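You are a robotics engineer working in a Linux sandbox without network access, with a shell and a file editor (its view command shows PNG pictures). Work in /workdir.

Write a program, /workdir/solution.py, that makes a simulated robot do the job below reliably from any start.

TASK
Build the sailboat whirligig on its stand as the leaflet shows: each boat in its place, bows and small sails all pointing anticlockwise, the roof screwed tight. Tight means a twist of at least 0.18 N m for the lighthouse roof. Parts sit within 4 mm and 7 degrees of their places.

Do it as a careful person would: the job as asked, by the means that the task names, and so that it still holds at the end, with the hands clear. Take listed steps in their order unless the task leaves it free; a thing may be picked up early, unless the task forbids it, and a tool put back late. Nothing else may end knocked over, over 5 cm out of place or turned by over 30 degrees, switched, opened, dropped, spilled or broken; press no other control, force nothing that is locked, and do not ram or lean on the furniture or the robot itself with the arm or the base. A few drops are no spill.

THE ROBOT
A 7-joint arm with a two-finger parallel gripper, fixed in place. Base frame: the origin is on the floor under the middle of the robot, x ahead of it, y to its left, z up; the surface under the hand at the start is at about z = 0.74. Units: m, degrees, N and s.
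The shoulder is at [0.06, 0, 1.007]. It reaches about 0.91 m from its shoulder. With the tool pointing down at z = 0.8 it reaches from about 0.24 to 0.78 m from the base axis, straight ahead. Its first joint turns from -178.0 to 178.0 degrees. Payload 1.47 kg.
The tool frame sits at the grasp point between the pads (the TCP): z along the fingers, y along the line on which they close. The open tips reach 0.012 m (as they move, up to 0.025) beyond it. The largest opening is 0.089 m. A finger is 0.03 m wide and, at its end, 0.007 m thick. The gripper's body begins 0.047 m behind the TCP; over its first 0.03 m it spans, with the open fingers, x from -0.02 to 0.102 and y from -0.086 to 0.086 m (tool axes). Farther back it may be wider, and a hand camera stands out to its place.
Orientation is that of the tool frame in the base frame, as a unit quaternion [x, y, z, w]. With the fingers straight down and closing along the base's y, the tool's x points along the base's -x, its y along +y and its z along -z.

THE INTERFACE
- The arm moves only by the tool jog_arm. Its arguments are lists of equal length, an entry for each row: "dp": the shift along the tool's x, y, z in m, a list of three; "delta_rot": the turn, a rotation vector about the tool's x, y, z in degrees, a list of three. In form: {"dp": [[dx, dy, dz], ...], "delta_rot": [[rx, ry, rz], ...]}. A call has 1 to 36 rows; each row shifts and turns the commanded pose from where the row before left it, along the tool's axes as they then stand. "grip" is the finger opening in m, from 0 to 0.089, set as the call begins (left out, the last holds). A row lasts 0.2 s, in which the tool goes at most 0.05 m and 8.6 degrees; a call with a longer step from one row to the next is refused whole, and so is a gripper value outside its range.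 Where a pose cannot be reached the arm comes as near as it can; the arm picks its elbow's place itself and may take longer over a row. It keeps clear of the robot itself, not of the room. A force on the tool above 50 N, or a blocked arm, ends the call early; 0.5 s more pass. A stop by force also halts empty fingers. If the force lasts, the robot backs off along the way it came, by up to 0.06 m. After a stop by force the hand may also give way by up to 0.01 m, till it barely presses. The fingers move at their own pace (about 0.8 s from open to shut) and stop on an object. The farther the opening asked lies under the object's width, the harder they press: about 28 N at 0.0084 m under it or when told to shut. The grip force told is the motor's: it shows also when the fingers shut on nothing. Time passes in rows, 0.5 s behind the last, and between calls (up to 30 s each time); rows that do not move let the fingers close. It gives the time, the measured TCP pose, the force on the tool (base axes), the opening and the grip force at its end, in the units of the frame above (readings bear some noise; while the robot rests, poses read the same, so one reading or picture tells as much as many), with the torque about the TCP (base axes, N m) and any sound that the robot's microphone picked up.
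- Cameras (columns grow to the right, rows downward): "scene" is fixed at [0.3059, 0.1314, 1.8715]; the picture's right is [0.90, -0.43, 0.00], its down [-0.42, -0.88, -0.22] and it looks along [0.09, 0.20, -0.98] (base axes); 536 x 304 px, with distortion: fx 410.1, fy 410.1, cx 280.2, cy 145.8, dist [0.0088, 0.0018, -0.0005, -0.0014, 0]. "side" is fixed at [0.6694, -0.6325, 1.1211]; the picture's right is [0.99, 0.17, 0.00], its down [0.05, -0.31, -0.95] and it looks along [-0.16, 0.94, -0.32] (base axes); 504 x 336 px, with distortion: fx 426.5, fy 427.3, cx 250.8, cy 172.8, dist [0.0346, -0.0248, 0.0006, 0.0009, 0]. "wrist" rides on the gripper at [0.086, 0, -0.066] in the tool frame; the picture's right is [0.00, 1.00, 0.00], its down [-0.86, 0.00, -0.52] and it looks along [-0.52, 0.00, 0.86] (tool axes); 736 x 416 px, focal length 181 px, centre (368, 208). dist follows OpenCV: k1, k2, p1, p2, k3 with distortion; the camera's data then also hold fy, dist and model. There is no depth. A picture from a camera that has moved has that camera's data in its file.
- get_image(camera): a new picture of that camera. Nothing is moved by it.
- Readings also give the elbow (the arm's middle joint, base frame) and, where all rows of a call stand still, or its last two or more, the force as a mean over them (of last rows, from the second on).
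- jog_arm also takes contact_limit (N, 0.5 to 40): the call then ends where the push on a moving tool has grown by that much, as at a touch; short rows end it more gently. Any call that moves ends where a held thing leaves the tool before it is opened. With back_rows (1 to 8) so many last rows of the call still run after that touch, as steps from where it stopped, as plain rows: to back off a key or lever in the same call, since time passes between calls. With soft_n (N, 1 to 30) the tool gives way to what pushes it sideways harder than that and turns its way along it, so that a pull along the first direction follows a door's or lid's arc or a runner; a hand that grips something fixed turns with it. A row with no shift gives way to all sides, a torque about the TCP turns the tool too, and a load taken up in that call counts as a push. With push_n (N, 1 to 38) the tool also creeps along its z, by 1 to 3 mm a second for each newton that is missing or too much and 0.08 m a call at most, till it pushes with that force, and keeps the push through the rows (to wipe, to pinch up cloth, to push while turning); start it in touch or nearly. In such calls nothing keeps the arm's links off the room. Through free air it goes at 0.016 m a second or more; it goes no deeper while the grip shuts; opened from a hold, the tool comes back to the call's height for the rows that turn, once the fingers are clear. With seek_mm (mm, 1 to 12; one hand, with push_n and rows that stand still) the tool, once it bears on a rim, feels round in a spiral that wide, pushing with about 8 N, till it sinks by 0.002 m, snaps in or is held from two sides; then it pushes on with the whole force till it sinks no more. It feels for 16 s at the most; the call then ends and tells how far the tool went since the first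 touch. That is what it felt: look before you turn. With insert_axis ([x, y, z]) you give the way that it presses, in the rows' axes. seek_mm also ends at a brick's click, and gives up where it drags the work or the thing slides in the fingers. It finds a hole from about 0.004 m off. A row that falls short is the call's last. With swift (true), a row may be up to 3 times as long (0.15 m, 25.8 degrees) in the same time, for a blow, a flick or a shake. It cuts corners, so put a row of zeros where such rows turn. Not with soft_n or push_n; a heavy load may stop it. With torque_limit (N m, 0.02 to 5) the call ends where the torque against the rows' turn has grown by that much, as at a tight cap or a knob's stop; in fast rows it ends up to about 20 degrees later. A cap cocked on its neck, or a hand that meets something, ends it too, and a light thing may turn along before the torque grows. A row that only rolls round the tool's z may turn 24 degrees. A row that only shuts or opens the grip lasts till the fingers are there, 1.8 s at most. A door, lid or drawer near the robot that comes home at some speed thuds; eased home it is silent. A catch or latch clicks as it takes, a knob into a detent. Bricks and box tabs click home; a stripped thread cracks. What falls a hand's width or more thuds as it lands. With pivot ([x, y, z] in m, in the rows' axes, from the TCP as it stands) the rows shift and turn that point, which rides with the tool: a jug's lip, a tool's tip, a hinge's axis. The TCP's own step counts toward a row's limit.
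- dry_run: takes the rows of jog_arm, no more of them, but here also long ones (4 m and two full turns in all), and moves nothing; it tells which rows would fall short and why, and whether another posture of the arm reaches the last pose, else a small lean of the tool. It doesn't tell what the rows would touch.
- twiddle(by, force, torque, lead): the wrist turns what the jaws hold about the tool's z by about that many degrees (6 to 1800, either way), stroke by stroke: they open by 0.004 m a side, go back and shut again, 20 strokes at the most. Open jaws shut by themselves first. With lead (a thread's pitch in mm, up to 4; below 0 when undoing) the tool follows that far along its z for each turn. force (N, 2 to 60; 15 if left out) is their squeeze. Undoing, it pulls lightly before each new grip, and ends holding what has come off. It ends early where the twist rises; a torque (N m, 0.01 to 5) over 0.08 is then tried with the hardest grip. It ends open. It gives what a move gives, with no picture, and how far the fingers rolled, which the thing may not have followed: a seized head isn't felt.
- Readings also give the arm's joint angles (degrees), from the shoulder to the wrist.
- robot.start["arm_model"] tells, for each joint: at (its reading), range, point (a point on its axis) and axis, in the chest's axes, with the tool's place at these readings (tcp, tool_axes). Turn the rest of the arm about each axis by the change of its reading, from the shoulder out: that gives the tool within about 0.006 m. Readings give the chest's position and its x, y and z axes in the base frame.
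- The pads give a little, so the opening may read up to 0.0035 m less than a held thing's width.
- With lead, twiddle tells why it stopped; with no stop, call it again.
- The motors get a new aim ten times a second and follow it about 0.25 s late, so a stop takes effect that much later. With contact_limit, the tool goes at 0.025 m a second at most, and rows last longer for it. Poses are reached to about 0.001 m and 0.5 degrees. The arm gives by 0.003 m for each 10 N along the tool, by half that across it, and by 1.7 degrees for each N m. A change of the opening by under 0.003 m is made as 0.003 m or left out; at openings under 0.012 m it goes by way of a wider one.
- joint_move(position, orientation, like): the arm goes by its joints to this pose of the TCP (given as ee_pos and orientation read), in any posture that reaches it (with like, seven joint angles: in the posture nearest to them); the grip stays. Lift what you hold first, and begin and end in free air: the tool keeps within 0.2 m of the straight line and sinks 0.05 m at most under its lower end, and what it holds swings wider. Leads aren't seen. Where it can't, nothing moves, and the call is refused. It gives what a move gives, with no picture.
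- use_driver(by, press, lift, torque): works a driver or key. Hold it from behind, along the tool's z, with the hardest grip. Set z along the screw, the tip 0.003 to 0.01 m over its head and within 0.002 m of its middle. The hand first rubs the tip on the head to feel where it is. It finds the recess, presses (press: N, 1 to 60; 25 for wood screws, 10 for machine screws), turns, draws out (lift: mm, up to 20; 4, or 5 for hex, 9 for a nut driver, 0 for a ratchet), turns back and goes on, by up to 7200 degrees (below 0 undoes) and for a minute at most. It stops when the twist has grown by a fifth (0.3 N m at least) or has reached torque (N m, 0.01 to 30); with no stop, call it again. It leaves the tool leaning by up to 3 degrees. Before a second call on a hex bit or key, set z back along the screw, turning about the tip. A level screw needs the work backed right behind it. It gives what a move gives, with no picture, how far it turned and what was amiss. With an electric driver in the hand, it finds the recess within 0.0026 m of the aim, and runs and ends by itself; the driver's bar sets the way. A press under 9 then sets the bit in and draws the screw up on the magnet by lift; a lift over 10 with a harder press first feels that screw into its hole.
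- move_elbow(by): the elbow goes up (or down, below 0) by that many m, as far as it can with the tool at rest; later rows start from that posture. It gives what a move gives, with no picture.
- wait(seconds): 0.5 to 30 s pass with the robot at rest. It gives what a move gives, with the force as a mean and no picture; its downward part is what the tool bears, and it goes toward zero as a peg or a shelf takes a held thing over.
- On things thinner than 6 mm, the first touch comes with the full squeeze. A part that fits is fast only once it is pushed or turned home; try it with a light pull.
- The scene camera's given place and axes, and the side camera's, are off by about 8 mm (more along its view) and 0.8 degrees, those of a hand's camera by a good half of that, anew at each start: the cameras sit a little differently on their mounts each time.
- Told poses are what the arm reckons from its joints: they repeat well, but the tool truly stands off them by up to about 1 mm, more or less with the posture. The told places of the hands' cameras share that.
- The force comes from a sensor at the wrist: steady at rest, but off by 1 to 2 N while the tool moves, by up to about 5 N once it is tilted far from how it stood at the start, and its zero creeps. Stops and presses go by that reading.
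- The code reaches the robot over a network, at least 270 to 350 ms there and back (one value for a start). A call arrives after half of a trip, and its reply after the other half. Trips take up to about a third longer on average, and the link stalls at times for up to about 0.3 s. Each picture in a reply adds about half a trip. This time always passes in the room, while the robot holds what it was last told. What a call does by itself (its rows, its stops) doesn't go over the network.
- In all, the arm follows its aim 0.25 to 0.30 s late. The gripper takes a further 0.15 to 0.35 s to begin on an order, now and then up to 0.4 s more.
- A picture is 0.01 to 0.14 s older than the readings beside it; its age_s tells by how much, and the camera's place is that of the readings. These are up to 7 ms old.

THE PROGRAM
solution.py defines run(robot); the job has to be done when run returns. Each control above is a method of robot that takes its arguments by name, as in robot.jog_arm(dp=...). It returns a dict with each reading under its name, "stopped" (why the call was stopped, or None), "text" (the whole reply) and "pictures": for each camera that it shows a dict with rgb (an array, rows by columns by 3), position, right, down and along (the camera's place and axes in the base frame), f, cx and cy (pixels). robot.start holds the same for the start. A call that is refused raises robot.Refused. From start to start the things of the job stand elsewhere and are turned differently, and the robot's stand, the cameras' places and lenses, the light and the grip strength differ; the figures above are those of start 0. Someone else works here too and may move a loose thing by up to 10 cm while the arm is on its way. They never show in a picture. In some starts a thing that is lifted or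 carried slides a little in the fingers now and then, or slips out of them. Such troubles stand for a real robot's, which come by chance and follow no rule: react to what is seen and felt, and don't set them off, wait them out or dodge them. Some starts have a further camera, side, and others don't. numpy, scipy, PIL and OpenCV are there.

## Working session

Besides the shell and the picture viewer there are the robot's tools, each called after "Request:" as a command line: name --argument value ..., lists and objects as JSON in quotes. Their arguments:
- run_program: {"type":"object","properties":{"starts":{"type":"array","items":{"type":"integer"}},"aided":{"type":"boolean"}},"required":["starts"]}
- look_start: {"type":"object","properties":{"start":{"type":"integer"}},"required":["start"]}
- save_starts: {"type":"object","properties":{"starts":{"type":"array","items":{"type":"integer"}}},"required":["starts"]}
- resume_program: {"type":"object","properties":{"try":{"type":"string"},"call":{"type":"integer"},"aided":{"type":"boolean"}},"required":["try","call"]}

Start 0 reads:
time_s: 0.0
ee_pos: [0.3906, 0.3642, 1.0613]
orientation: [0.0, 1.0, 0.0, 0.0]
force: [0.0, 0.0, 0.0]
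ft_torque: [0.0, 0.0, 0.0]
gripper_width: 0.0888
grasp_force: 0.1
joint angles: [47.5, 2.4, 0.3, 98.6, 0.0, 79.0, -132.3]
elbow: [0.1039, 0.0479, 1.298]
chest position: [-0.0002, -0.0, 1.007]
chest axes: [[1.0, -0.0002, 0.0], [0.0002, 1.0, 0.0], [0.0, 0.0, 1.0]]
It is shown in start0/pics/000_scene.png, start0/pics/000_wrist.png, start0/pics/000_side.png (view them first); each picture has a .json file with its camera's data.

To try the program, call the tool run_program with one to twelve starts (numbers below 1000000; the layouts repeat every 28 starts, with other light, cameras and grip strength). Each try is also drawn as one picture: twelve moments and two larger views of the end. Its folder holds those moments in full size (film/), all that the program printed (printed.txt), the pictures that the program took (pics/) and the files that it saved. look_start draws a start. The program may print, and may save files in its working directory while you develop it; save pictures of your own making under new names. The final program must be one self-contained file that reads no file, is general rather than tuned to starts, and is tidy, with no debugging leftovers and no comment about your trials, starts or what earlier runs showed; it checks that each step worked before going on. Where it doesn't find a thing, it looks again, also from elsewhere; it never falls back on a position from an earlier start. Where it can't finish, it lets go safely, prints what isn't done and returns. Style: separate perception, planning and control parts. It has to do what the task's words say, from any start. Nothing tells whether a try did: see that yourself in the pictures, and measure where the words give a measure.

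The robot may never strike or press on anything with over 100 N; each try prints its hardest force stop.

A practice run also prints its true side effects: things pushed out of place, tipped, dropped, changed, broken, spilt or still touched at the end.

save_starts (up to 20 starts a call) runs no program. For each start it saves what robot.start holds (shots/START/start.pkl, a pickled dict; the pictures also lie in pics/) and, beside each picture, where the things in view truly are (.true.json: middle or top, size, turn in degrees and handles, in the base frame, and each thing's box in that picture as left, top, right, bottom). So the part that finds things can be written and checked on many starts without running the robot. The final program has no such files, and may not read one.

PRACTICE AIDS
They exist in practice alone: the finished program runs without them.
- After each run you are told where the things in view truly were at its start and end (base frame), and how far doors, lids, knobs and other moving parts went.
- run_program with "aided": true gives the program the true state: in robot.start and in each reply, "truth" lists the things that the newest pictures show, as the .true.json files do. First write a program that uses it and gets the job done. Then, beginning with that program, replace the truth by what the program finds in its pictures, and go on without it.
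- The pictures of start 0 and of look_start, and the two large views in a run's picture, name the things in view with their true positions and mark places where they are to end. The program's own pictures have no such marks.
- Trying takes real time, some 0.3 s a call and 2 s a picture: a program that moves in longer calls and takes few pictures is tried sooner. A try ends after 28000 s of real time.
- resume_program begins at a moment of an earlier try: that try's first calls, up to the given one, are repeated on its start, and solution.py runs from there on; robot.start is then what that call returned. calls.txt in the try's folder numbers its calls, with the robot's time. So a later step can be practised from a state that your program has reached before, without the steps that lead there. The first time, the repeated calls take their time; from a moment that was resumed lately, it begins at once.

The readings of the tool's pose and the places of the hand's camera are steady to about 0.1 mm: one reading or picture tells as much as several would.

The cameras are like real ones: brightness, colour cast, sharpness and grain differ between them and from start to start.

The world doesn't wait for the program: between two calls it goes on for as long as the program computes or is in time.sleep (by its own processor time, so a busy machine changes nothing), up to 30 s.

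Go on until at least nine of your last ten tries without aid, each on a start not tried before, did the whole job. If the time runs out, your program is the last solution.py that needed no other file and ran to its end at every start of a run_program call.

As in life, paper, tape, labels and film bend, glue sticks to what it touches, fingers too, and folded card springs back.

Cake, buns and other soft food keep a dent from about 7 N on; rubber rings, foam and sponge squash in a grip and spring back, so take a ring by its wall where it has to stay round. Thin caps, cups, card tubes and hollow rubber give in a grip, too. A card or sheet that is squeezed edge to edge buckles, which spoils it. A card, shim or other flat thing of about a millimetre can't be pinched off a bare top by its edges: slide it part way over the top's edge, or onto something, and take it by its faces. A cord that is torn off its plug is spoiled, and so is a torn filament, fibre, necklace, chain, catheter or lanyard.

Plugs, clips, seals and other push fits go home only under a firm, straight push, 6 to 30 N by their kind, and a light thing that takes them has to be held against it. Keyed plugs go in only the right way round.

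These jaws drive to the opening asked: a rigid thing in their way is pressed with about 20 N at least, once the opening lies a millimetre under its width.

```bash
cd /workdir; ls -laR . | head -50; cat start0/pics/*.json; nproc; free -g; python3 -V
```

```text
.:
total 16
drwxr-xr-x  4 agent agent 4096 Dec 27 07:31 .
drwxr-xr-x 22 root  root  4096 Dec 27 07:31 ..
drwxr-xr-x  2 agent agent 4096 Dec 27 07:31 pics
drwxr-xr-x  3 agent agent 4096 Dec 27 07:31 start0

./pics:
total 8
drwxr-xr-x 2 agent agent 4096 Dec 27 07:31 .
drwxr-xr-x 4 agent agent 4096 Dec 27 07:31 ..

./start0:
total 12
drwxr-xr-x 3 agent agent 4096 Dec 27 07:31 .
drwxr-xr-x 4 agent agent 4096 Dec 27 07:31 ..
drwxr-xr-x 2 agent agent 4096 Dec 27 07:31 pics

./start0/pics:
total 1080
drwxr-xr-x 2 agent agent   4096 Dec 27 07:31 .
drwxr-xr-x 3 agent agent   4096 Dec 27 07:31 ..
-rw-r--r-- 1 agent agent    277 Jan  1  1970 000_scene.json
-rw-r--r-- 1 agent agent 283514 Jan  1  1970 000_scene.png
-rw-r--r-- 1 agent agent    275 Jan  1  1970 000_side.json
-rw-r--r-- 1 agent agent 324140 Jan  1  1970 000_side.png
-rw-r--r-- 1 agent agent    193 Jan  1  1970 000_wrist.json
-rw-r--r-- 1 agent agent 470364 Jan  1  1970 000_wrist.png
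{"position": [0.3059, 0.1314, 1.8715], "right": [0.9029, -0.4299, 0.0], "down": [-0.4195, -0.8811, -0.2184], "along": [0.0939, 0.1972, -0.9759], "f": 410.1, "cx": 280.2, "cy": 145.8, "fy": 410.1, "dist": [0.0088, 0.0018, -0.0005, -0.0014, 0], "model": "radial", "age_s": 0.073}{"position": [0.6694, -0.6325, 1.1211], "right": [0.9863, 0.165, 0.0], "down": [0.0521, -0.3115, -0.9488], "along": [-0.1566, 0.9358, -0.3158], "f": 426.5, "cx": 250.8, "cy": 172.8, "fy": 427.3, "dist": [0.0346, -0.0248, 0.0006, 0.0009, 0], "model": "radial", "age_s": 0.058}{"position": [0.304, 0.364, 1.1283], "right": [-0.0001, 1.0, 0.001], "down": [0.8557, -0.0004, 0.5175], "along": [0.5175, 0.0009, -0.8557], "f": 180.6, "cx": 368.0, "cy": 208.0, "age_s": 0.042}2
               total        used        free      shared  buff/cache   available
Mem:               3           0           3           0           0           3
Swap:              0           0           0
Python 3.13.15
```

View /workdir/start0/pics/000_scene.png

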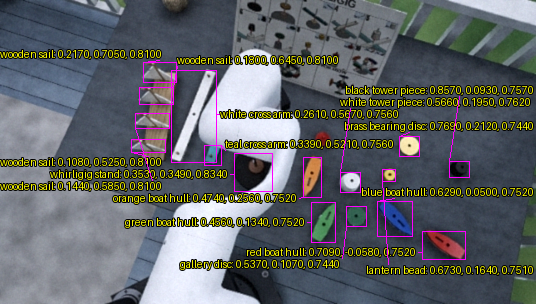

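View /workdir/start0/pics/000_wrist.png

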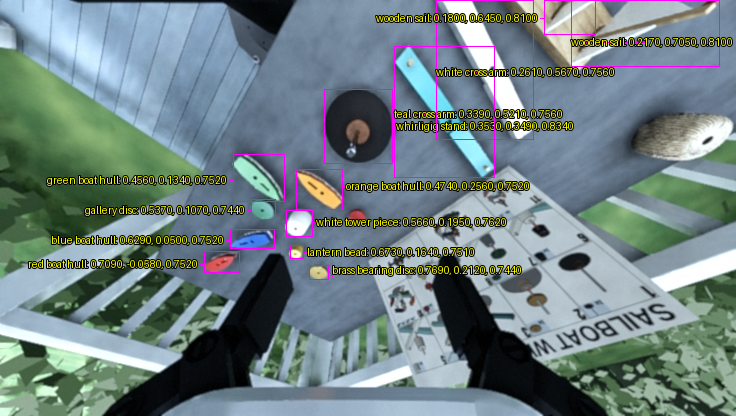

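View /workdir/start0/pics/000_side.png

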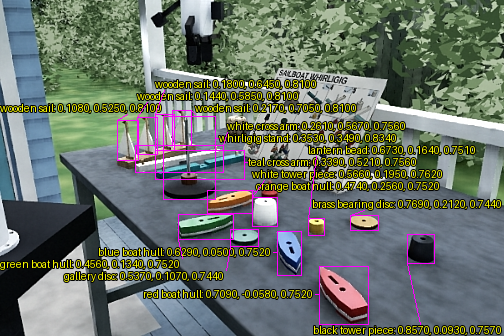

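Request:
save_starts --starts '[0,1,2,3,4,5,6,7,8,9,10,11,12,13,14,15,16,17,18,19]'

```text
shots/0: start.pkl, pics/000_scene.true.json, pics/000_wrist.true.json, pics/000_side.true.json
shots/1: start.pkl, pics/000_scene.true.json, pics/000_wrist.true.json, pics/000_side.true.json
shots/2: start.pkl, pics/000_scene.true.json, pics/000_wrist.true.json, pics/000_side.true.json
shots/3: start.pkl, pics/000_scene.true.json, pics/000_wrist.true.json, pics/000_side.true.json
shots/4: start.pkl, pics/000_scene.true.json, pics/000_wrist.true.json, pics/000_side.true.json
shots/5: start.pkl, pics/000_scene.true.json, pics/000_wrist.true.json, pics/000_side.true.json
shots/6: start.pkl, pics/000_scene.true.json, pics/000_wrist.true.json, pics/000_side.true.json
shots/7: start.pkl, pics/000_scene.true.json, pics/000_wrist.true.json, pics/000_side.true.json
shots/8: start.pkl, pics/000_scene.true.json, pics/000_wrist.true.json, pics/000_side.true.json
shots/9: start.pkl, pics/000_scene.true.json, pics/000_wrist.true.json, pics/000_side.true.json
shots/10: start.pkl, pics/000_scene.true.json, pics/000_wrist.true.json, pics/000_side.true.json
shots/11: start.pkl, pics/000_scene.true.json, pics/000_wrist.true.json, pics/000_side.true.json
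shots/12: start.pkl, pics/000_scene.true.json, pics/000_wrist.true.json, pics/000_side.true.json
shots/13: start.pkl, pics/000_scene.true.json, pics/000_wrist.true.json, pics/000_side.true.json
shots/14: start.pkl, pics/000_scene.true.json, pics/000_wrist.true.json, pics/000_side.true.json
shots/15: start.pkl, pics/000_scene.true.json, pics/000_wrist.true.json, pics/000_side.true.json
shots/16: start.pkl, pics/000_scene.true.json, pics/000_wrist.true.json, pics/000_side.true.json
shots/17: start.pkl, pics/000_scene.true.json, pics/000_wrist.true.json, pics/000_side.true.json
shots/18: start.pkl, pics/000_scene.true.json, pics/000_wrist.true.json, pics/000_side.true.json
shots/19: start.pkl, pics/000_scene.true.json, pics/000_wrist.true.json, pics/000_side.true.json
```

```bash
cd /workdir; ls -R shots | head -40; cat shots/0/pics/*scene.true.json; pip list 2>/dev/null; which gcc g++ cc
```

```text
shots:
0
1
10
11
12
13
14
15
16
17
18
19
2
3
4
5
6
7
8
9

shots/0:
pics
start.pkl

shots/0/pics:
000_scene.json
000_scene.png
000_scene.true.json
000_side.json
000_side.png
000_side.true.json
000_wrist.json
000_wrist.png
000_wrist.true.json

shots/1:
pics
start.pkl
{"time_s": 0.0, "things": [{"name": "whirligig stand", "centre": [0.353, 0.349, 0.834], "size": [0.13, 0.13, 0.188], "yaw": 103.0, "tilt": 0, "foot_top_z": [0.74, 0.928], "box": [234, 153, 272, 191]}, {"name": "brass bearing disc", "centre": [0.769, 0.212, 0.744], "size": [0.056, 0.056, 0.008], "yaw": 129.0, "tilt": 0, "foot_top_z": [0.74, 0.748], "box": [399, 136, 419, 156]}, {"name": "teal cross arm", "centre": [0.339, 0.521, 0.756], "size": [0.28, 0.028, 0.033], "yaw": -134.0, "tilt": 0, "foot_top_z": [0.74, 0.773], "box": [204, 145, 221, 165]}, {"name": "white cross arm", "centre": [0.261, 0.567, 0.756], "size":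 [0.28, 0.028, 0.033], "yaw": 45.0, "tilt": 0, "foot_top_z": [0.74, 0.773], "box": [171, 70, 216, 162]}, {"name": "red boat hull", "centre": [0.709, -0.058, 0.752], "size": [0.113, 0.036, 0.024], "yaw": 119.0, "tilt": 0, "foot_top_z": [0.74, 0.764], "box": [422, 231, 465, 259]}, {"name": "wooden sail", "centre": [0.108, 0.525, 0.81], "size": [0.096, 0.005, 0.128], "yaw": -31.0, "tilt": 0, "foot_top_z": [0.746, 0.874], "box": [131, 139, 165, 152]}, {"name": "blue boat hull", "centre": [0.629, 0.05, 0.752], "size": [0.113, 0.036, 0.024], "yaw": -75.0, "tilt": 0, "foot_top_z": [0.74, 0.764], "box": [377, 201, 412, 236]}, {"name": "wooden sail", "centre": [0.144, 0.585, 0.81], "size": [0.096, 0.005, 0.128], "yaw": -31.0, "tilt": 0, "foot_top_z": [0.746, 0.874], "box": [135, 113, 169, 128]}, {"name": "orange boat hull", "centre": [0.474, 0.256, 0.752], "size": [0.113, 0.036, 0.024], "yaw": -135.0, "tilt": 0, "foot_top_z": [0.74, 0.764], "box": [303, 157, 321, 197]}, {"name": "wooden sail", "centre": [0.18, 0.645, 0.81], "size": [0.096, 0.005, 0.128], "yaw": -31.0, "tilt": 0, "foot_top_z": [0.746, 0.874], "box": [139, 87, 173, 104]}, {"name": "green boat hull", "centre": [0.456, 0.134, 0.752], "size": [0.113, 0.036, 0.024], "yaw": 34.0, "tilt": 0, "foot_top_z": [0.74, 0.764], "box": [311, 202, 335, 242]}, {"name": "wooden sail", "centre": [0.217, 0.705, 0.81], "size": [0.096, 0.005, 0.128], "yaw": -31.0, "tilt": 0, "foot_top_z": [0.746, 0.874], "box": [143, 62, 176, 82]}, {"name": "white tower piece", "centre": [0.566, 0.195, 0.762], "size": [0.052, 0.052, 0.045], "yaw": -94.0, "tilt": 0, "foot_top_z": [0.74, 0.785], "box": [340, 172, 360, 192]}, {"name": "black tower piece", "centre": [0.857, 0.093, 0.757], "size": [0.044, 0.044, 0.035], "yaw": 14.0, "tilt": 0, "foot_top_z":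 [0.74, 0.775], "box": [449, 161, 469, 177]}, {"name": "gallery disc", "centre": [0.537, 0.107, 0.744], "size": [0.054, 0.054, 0.009], "yaw": -138.0, "tilt": 0, "foot_top_z": [0.74, 0.749], "box": [346, 206, 366, 226]}, {"name": "lantern bead", "centre": [0.673, 0.164, 0.751], "size": [0.03, 0.03, 0.022], "yaw": 123.0, "tilt": 0, "foot_top_z": [0.74, 0.762], "box": [382, 169, 395, 181]}]}which: no gcc in (/usr/local/sbin:/usr/local/bin:/usr/sbin:/usr/bin:/sbin:/bin)
which: no g++ in (/usr/local/sbin:/usr/local/bin:/usr/sbin:/usr/bin:/sbin:/bin)
which: no cc in (/usr/local/sbin:/usr/local/bin:/usr/sbin:/usr/bin:/sbin:/bin)
```

```bash
cd /workdir; python3 -c "
import pickle,numpy as np,cv2,scipy,PIL
print(np.__version__,cv2.__version__,scipy.__version__,PIL.__version__)
s=pickle.load(open('shots/0/start.pkl','rb'))
for k,v in s.items():
    if k=='pictures':
        for c,p in v.items(): print(c,{a:(b if a!='rgb' else b.shape) for a,b in p.items()})
    else: print(k,':',v)
"; python3 -c "
import sys,pkgutil
print([m.name for m in pkgutil.iter_modules() if 'site-packages' in str(m.module_finder)])"
```

```text
2.3.5 4.12.0 1.16.1 12.3.0
stopped : None
text : time_s: 0.0
ee_pos: [0.3906, 0.3642, 1.0613]
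orientation: [0.0, 1.0, 0.0, 0.0]
force: [0.0, 0.0, 0.0]
ft_torque: [0.0, 0.0, 0.0]
gripper_width: 0.0888
grasp_force: 0.1
joint angles: [47.5, 2.4, 0.3, 98.6, 0.0, 79.0, -132.3]
elbow: [0.1039, 0.0479, 1.298]
chest position: [-0.0002, -0.0, 1.007]
chest axes: [[1.0, -0.0002, 0.0], [0.0002, 1.0, 0.0], [0.0, 0.0, 1.0]]
time_s : 0.0
ee_pos : [0.3906, 0.3642, 1.0613]
orientation : [0.0, 1.0, 0.0, 0.0]
force : [0.0, 0.0, 0.0]
ft_torque : [0.0, 0.0, 0.0]
gripper_width : 0.0888
grasp_force : 0.1
joint angles : [47.5, 2.4, 0.3, 98.6, 0.0, 79.0, -132.3]
elbow : [0.1039, 0.0479, 1.298]
chest position : [-0.0002, -0.0, 1.007]
chest axes : [[1.0, -0.0002, 0.0], [0.0002, 1.0, 0.0], [0.0, 0.0, 1.0]]
scene {'position': array([0.3059, 0.1314, 1.8715]), 'right': array([ 0.9029, -0.4299,  0.    ]), 'down': array([-0.4195, -0.8811, -0.2184]), 'along': array([ 0.0939,  0.1972, -0.9759]), 'f': 410.1, 'cx': 280.2, 'cy': 145.8, 'fy': 410.1, 'dist': array([ 0.0088,  0.0018, -0.0005, -0.0014,  0.    ]), 'model': 'radial', 'age_s': 0.073, 'rgb': (304, 536, 3)}
wrist {'position': array([0.304 , 0.364 , 1.1283]), 'right': array([-1.e-04,  1.e+00,  1.e-03]), 'down': array([ 8.557e-01, -4.000e-04,  5.175e-01]), 'along': array([ 0.5175,  0.0009, -0.8557]), 'f': 180.6, 'cx': 368.0, 'cy': 208.0, 'age_s': 0.042, 'rgb': (416, 736, 3)}
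side {'position': array([ 0.6694, -0.6325,  1.1211]), 'right': array([0.9863, 0.165 , 0.    ]), 'down': array([ 0.0521, -0.3115, -0.9488]), 'along': array([-0.1566,  0.9358, -0.3158]), 'f': 426.5, 'cx': 250.8, 'cy': 172.8, 'fy': 427.3, 'dist': array([ 0.0346, -0.0248,  0.0006,  0.0009,  0.    ]), 'model': 'radial', 'age_s': 0.058, 'rgb': (336, 504, 3)}
arm_model : {'at': [47.5, 2.4, 0.28, 98.61, 0.01, 78.96, -132.26], 'range': [[-175.0, 175.0], [-116.0, 118.0], [-175.0, 175.0], [-3.0, 181.0], [-175.0, 175.0], [-95.0, 178.0], [-175.0, 175.0]], 'point': [[0.06, 0.0, 0.0], [0.06, 0.0, 0.0], [0.0683, 0.009, 0.2927], [0.1035, 0.0479, 0.2905], [0.3394, 0.3078, 0.3012], [0.3394, 0.3078, 0.3012], [0.3905, 0.3641, 0.2043]], 'axis': [[0.0, 0.0, 1.0], [-0.7373, 0.6756, 0.0], [0.0282, 0.0308, 0.9991], [-0.7405, 0.672, 0.0002], [0.6596, 0.7269, -0.1909], [-0.7405, 0.672, 0.0004], [0.0001, 0.0007, -1.0]], 'slides': [False, False, False, False, False, False, False], 'tcp': [0.3905, 0.3642, 0.0545], 'tool_axes': [[-1.0, -0.0006, -0.0001], [-0.0006, 1.0, 0.0007], [0.0001, 0.0007, -1.0]]}
['OpenGL', 'PIL', 'absl', 'etils', 'fsspec', 'glfw', 'importlib_resources', 'mujoco', 'numpy', 'scipy', 'typing_extensions', 'zipp']
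```

```bash
cd /workdir; mkdir -p v; python3 -c "
import pickle,numpy as np,cv2
for c in ['scene','wrist','side']:
    s=pickle.load(open('shots/0/start.pkl','rb'))
    im=s['pictures'][c]['rgb'][:,:,::-1]
    cv2.imwrite('v/s0_%s.png'%c,cv2.resize(im,None,fx=2.5,fy=2.5,interpolation=cv2.INTER_CUBIC))
"
```

```text
(no output)
```

View /workdir/v/s0_side.png

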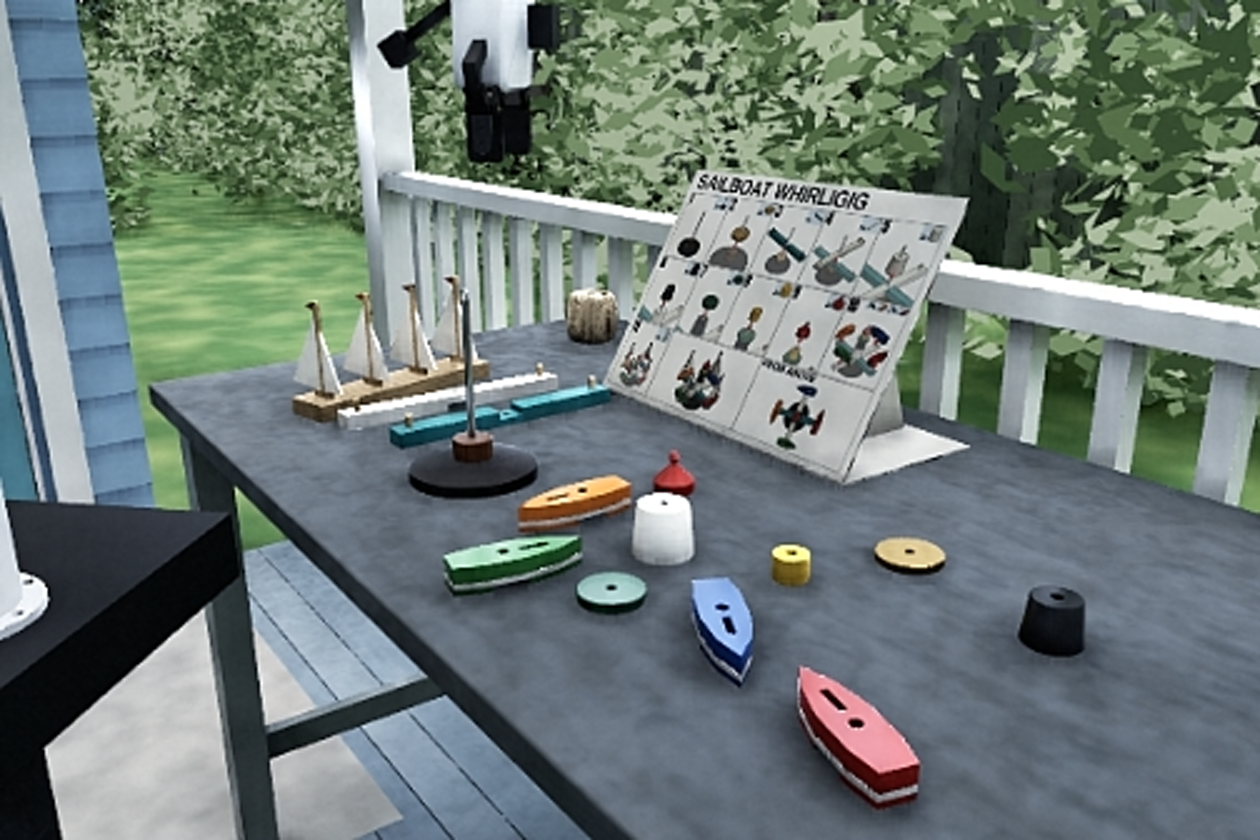

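View /workdir/v/s0_wrist.png

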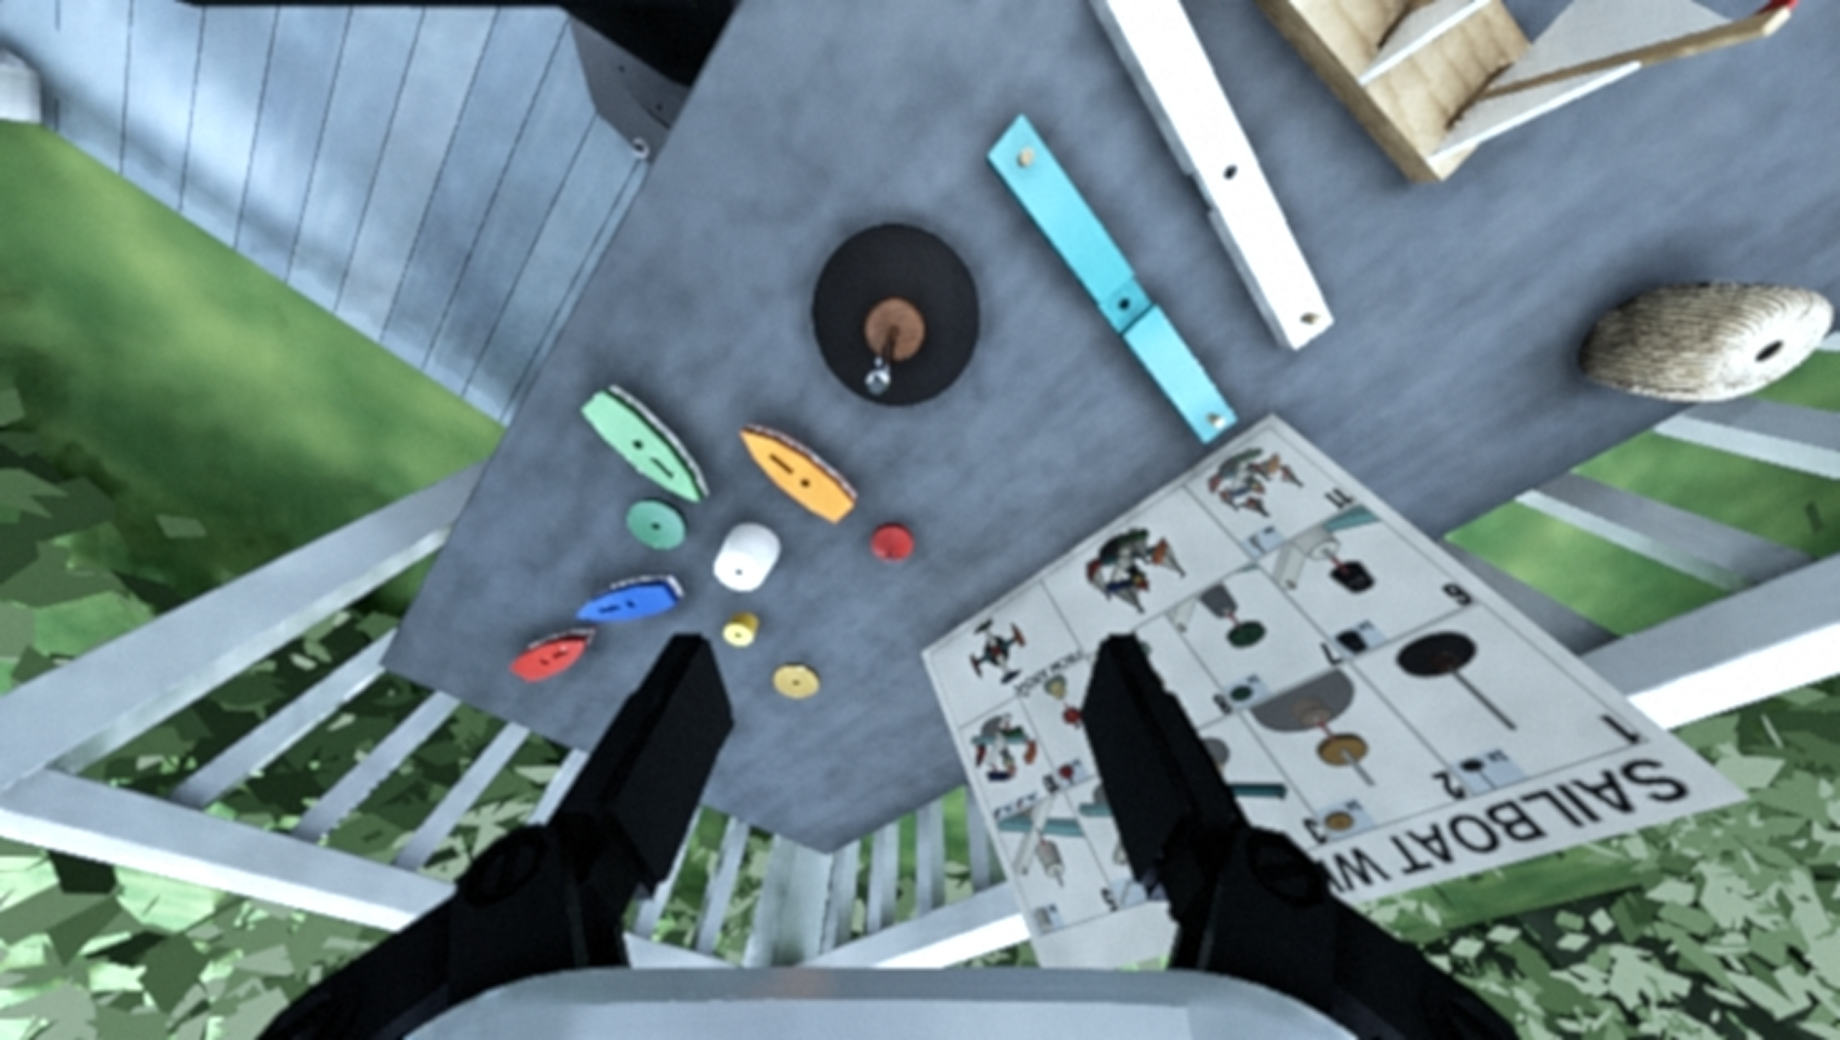

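View /workdir/v/s0_scene.png

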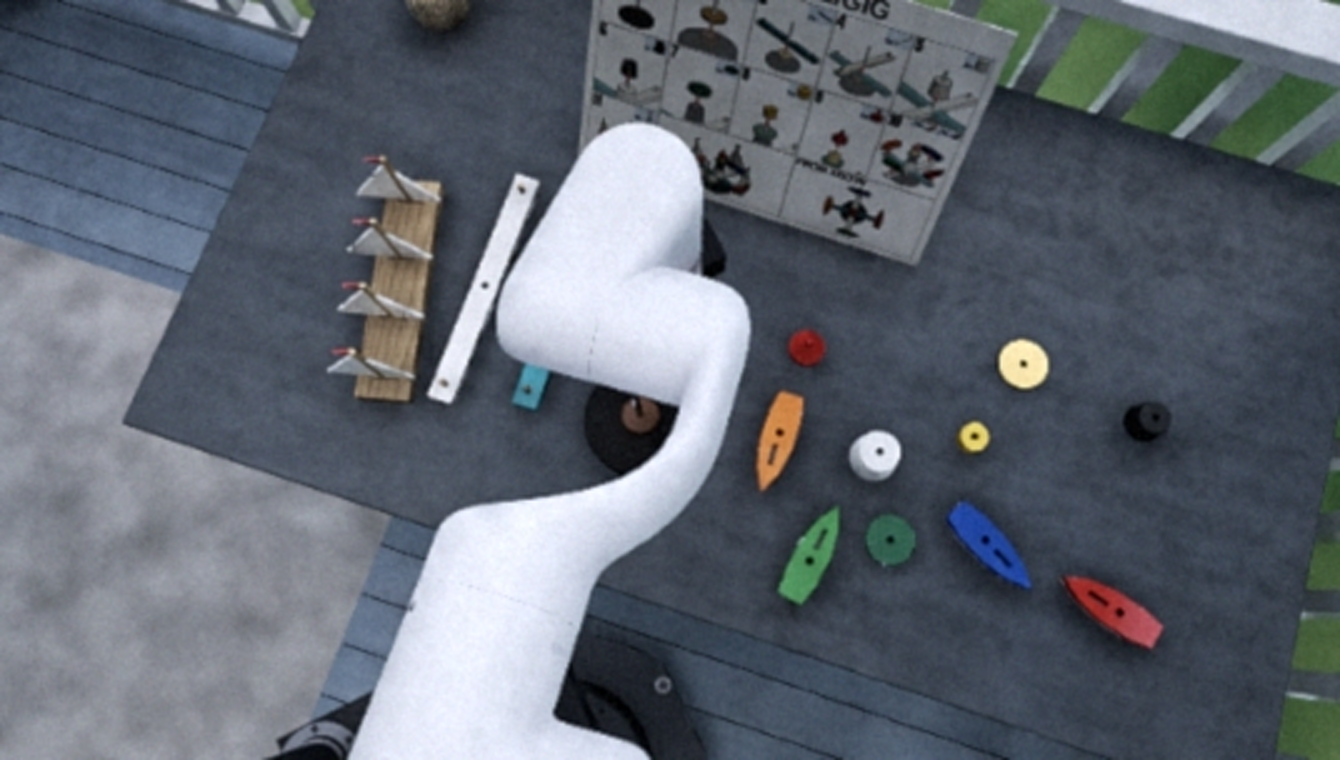

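Request:
save_starts --starts '[20,21,22,23,24,25,26,27,28,29,30,31,32,33,34,35,36,37,38,39]'

```text
shots/20: start.pkl, pics/000_scene.true.json, pics/000_wrist.true.json, pics/000_side.true.json
shots/21: start.pkl, pics/000_scene.true.json, pics/000_wrist.true.json, pics/000_side.true.json
shots/22: start.pkl, pics/000_scene.true.json, pics/000_wrist.true.json, pics/000_side.true.json
shots/23: start.pkl, pics/000_scene.true.json, pics/000_wrist.true.json, pics/000_side.true.json
shots/24: start.pkl, pics/000_scene.true.json, pics/000_wrist.true.json, pics/000_side.true.json
shots/25: start.pkl, pics/000_scene.true.json, pics/000_wrist.true.json, pics/000_side.true.json
shots/26: start.pkl, pics/000_scene.true.json, pics/000_wrist.true.json, pics/000_side.true.json
shots/27: start.pkl, pics/000_scene.true.json, pics/000_wrist.true.json, pics/000_side.true.json
shots/28: start.pkl, pics/000_scene.true.json, pics/000_wrist.true.json, pics/000_side.true.json
shots/29: start.pkl, pics/000_scene.true.json, pics/000_wrist.true.json, pics/000_side.true.json
shots/30: start.pkl, pics/000_scene.true.json, pics/000_wrist.true.json, pics/000_side.true.json
shots/31: start.pkl, pics/000_scene.true.json, pics/000_wrist.true.json, pics/000_side.true.json
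shots/32: start.pkl, pics/000_scene.true.json, pics/000_wrist.true.json, pics/000_side.true.json
shots/33: start.pkl, pics/000_scene.true.json, pics/000_wrist.true.json, pics/000_side.true.json
shots/34: start.pkl, pics/000_scene.true.json, pics/000_wrist.true.json, pics/000_side.true.json
shots/35: start.pkl, pics/000_scene.true.json, pics/000_wrist.true.json, pics/000_side.true.json
shots/36: start.pkl, pics/000_scene.true.json, pics/000_wrist.true.json, pics/000_side.true.json
shots/37: start.pkl, pics/000_scene.true.json, pics/000_wrist.true.json, pics/000_side.true.json
shots/38: start.pkl, pics/000_scene.true.json, pics/000_wrist.true.json, pics/000_side.true.json
shots/39: start.pkl, pics/000_scene.true.json, pics/000_wrist.true.json, pics/000_side.true.json
```

```bash
cd /workdir; cat > mont.py <<'EOF'
import pickle,numpy as np,cv2,sys
def mont(ims,n):
    h=max(i.shape[0] for i in ims); w=max(i.shape[1] for i in ims)
    rows=(len(ims)+n-1)//n
    M=np.zeros((rows*h,n*w,3),np.uint8)
    for k,i in enumerate(ims):
        M[k//n*h:k//n*h+i.shape[0],k%n*w:k%n*w+i.shape[1]]=i
    return M
if __name__=='__main__':
    for c in ['scene','side','wrist']:
        for a in range(0,36,12):
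            ims=[]
            for k in range(a,a+12):
                s=pickle.load(open('shots/%d/start.pkl'%k,'rb'))
                if c not in s['pictures']: continue
                im=s['pictures'][c]['rgb'][:,:,::-1].copy()
                cv2.putText(im,str(k),(5,20),0,0.7,(0,255,255),2)
                ims.append(im)
            cv2.imwrite('v/m_%s_%d.png'%(c,a),mont(ims,3))
EOF
python3 mont.py; ls v
```

```text
m_scene_0.png
m_scene_12.png
m_scene_24.png
m_side_0.png
m_side_12.png
m_side_24.png
m_wrist_0.png
m_wrist_12.png
m_wrist_24.png
s0_scene.png
s0_side.png
s0_wrist.png
```

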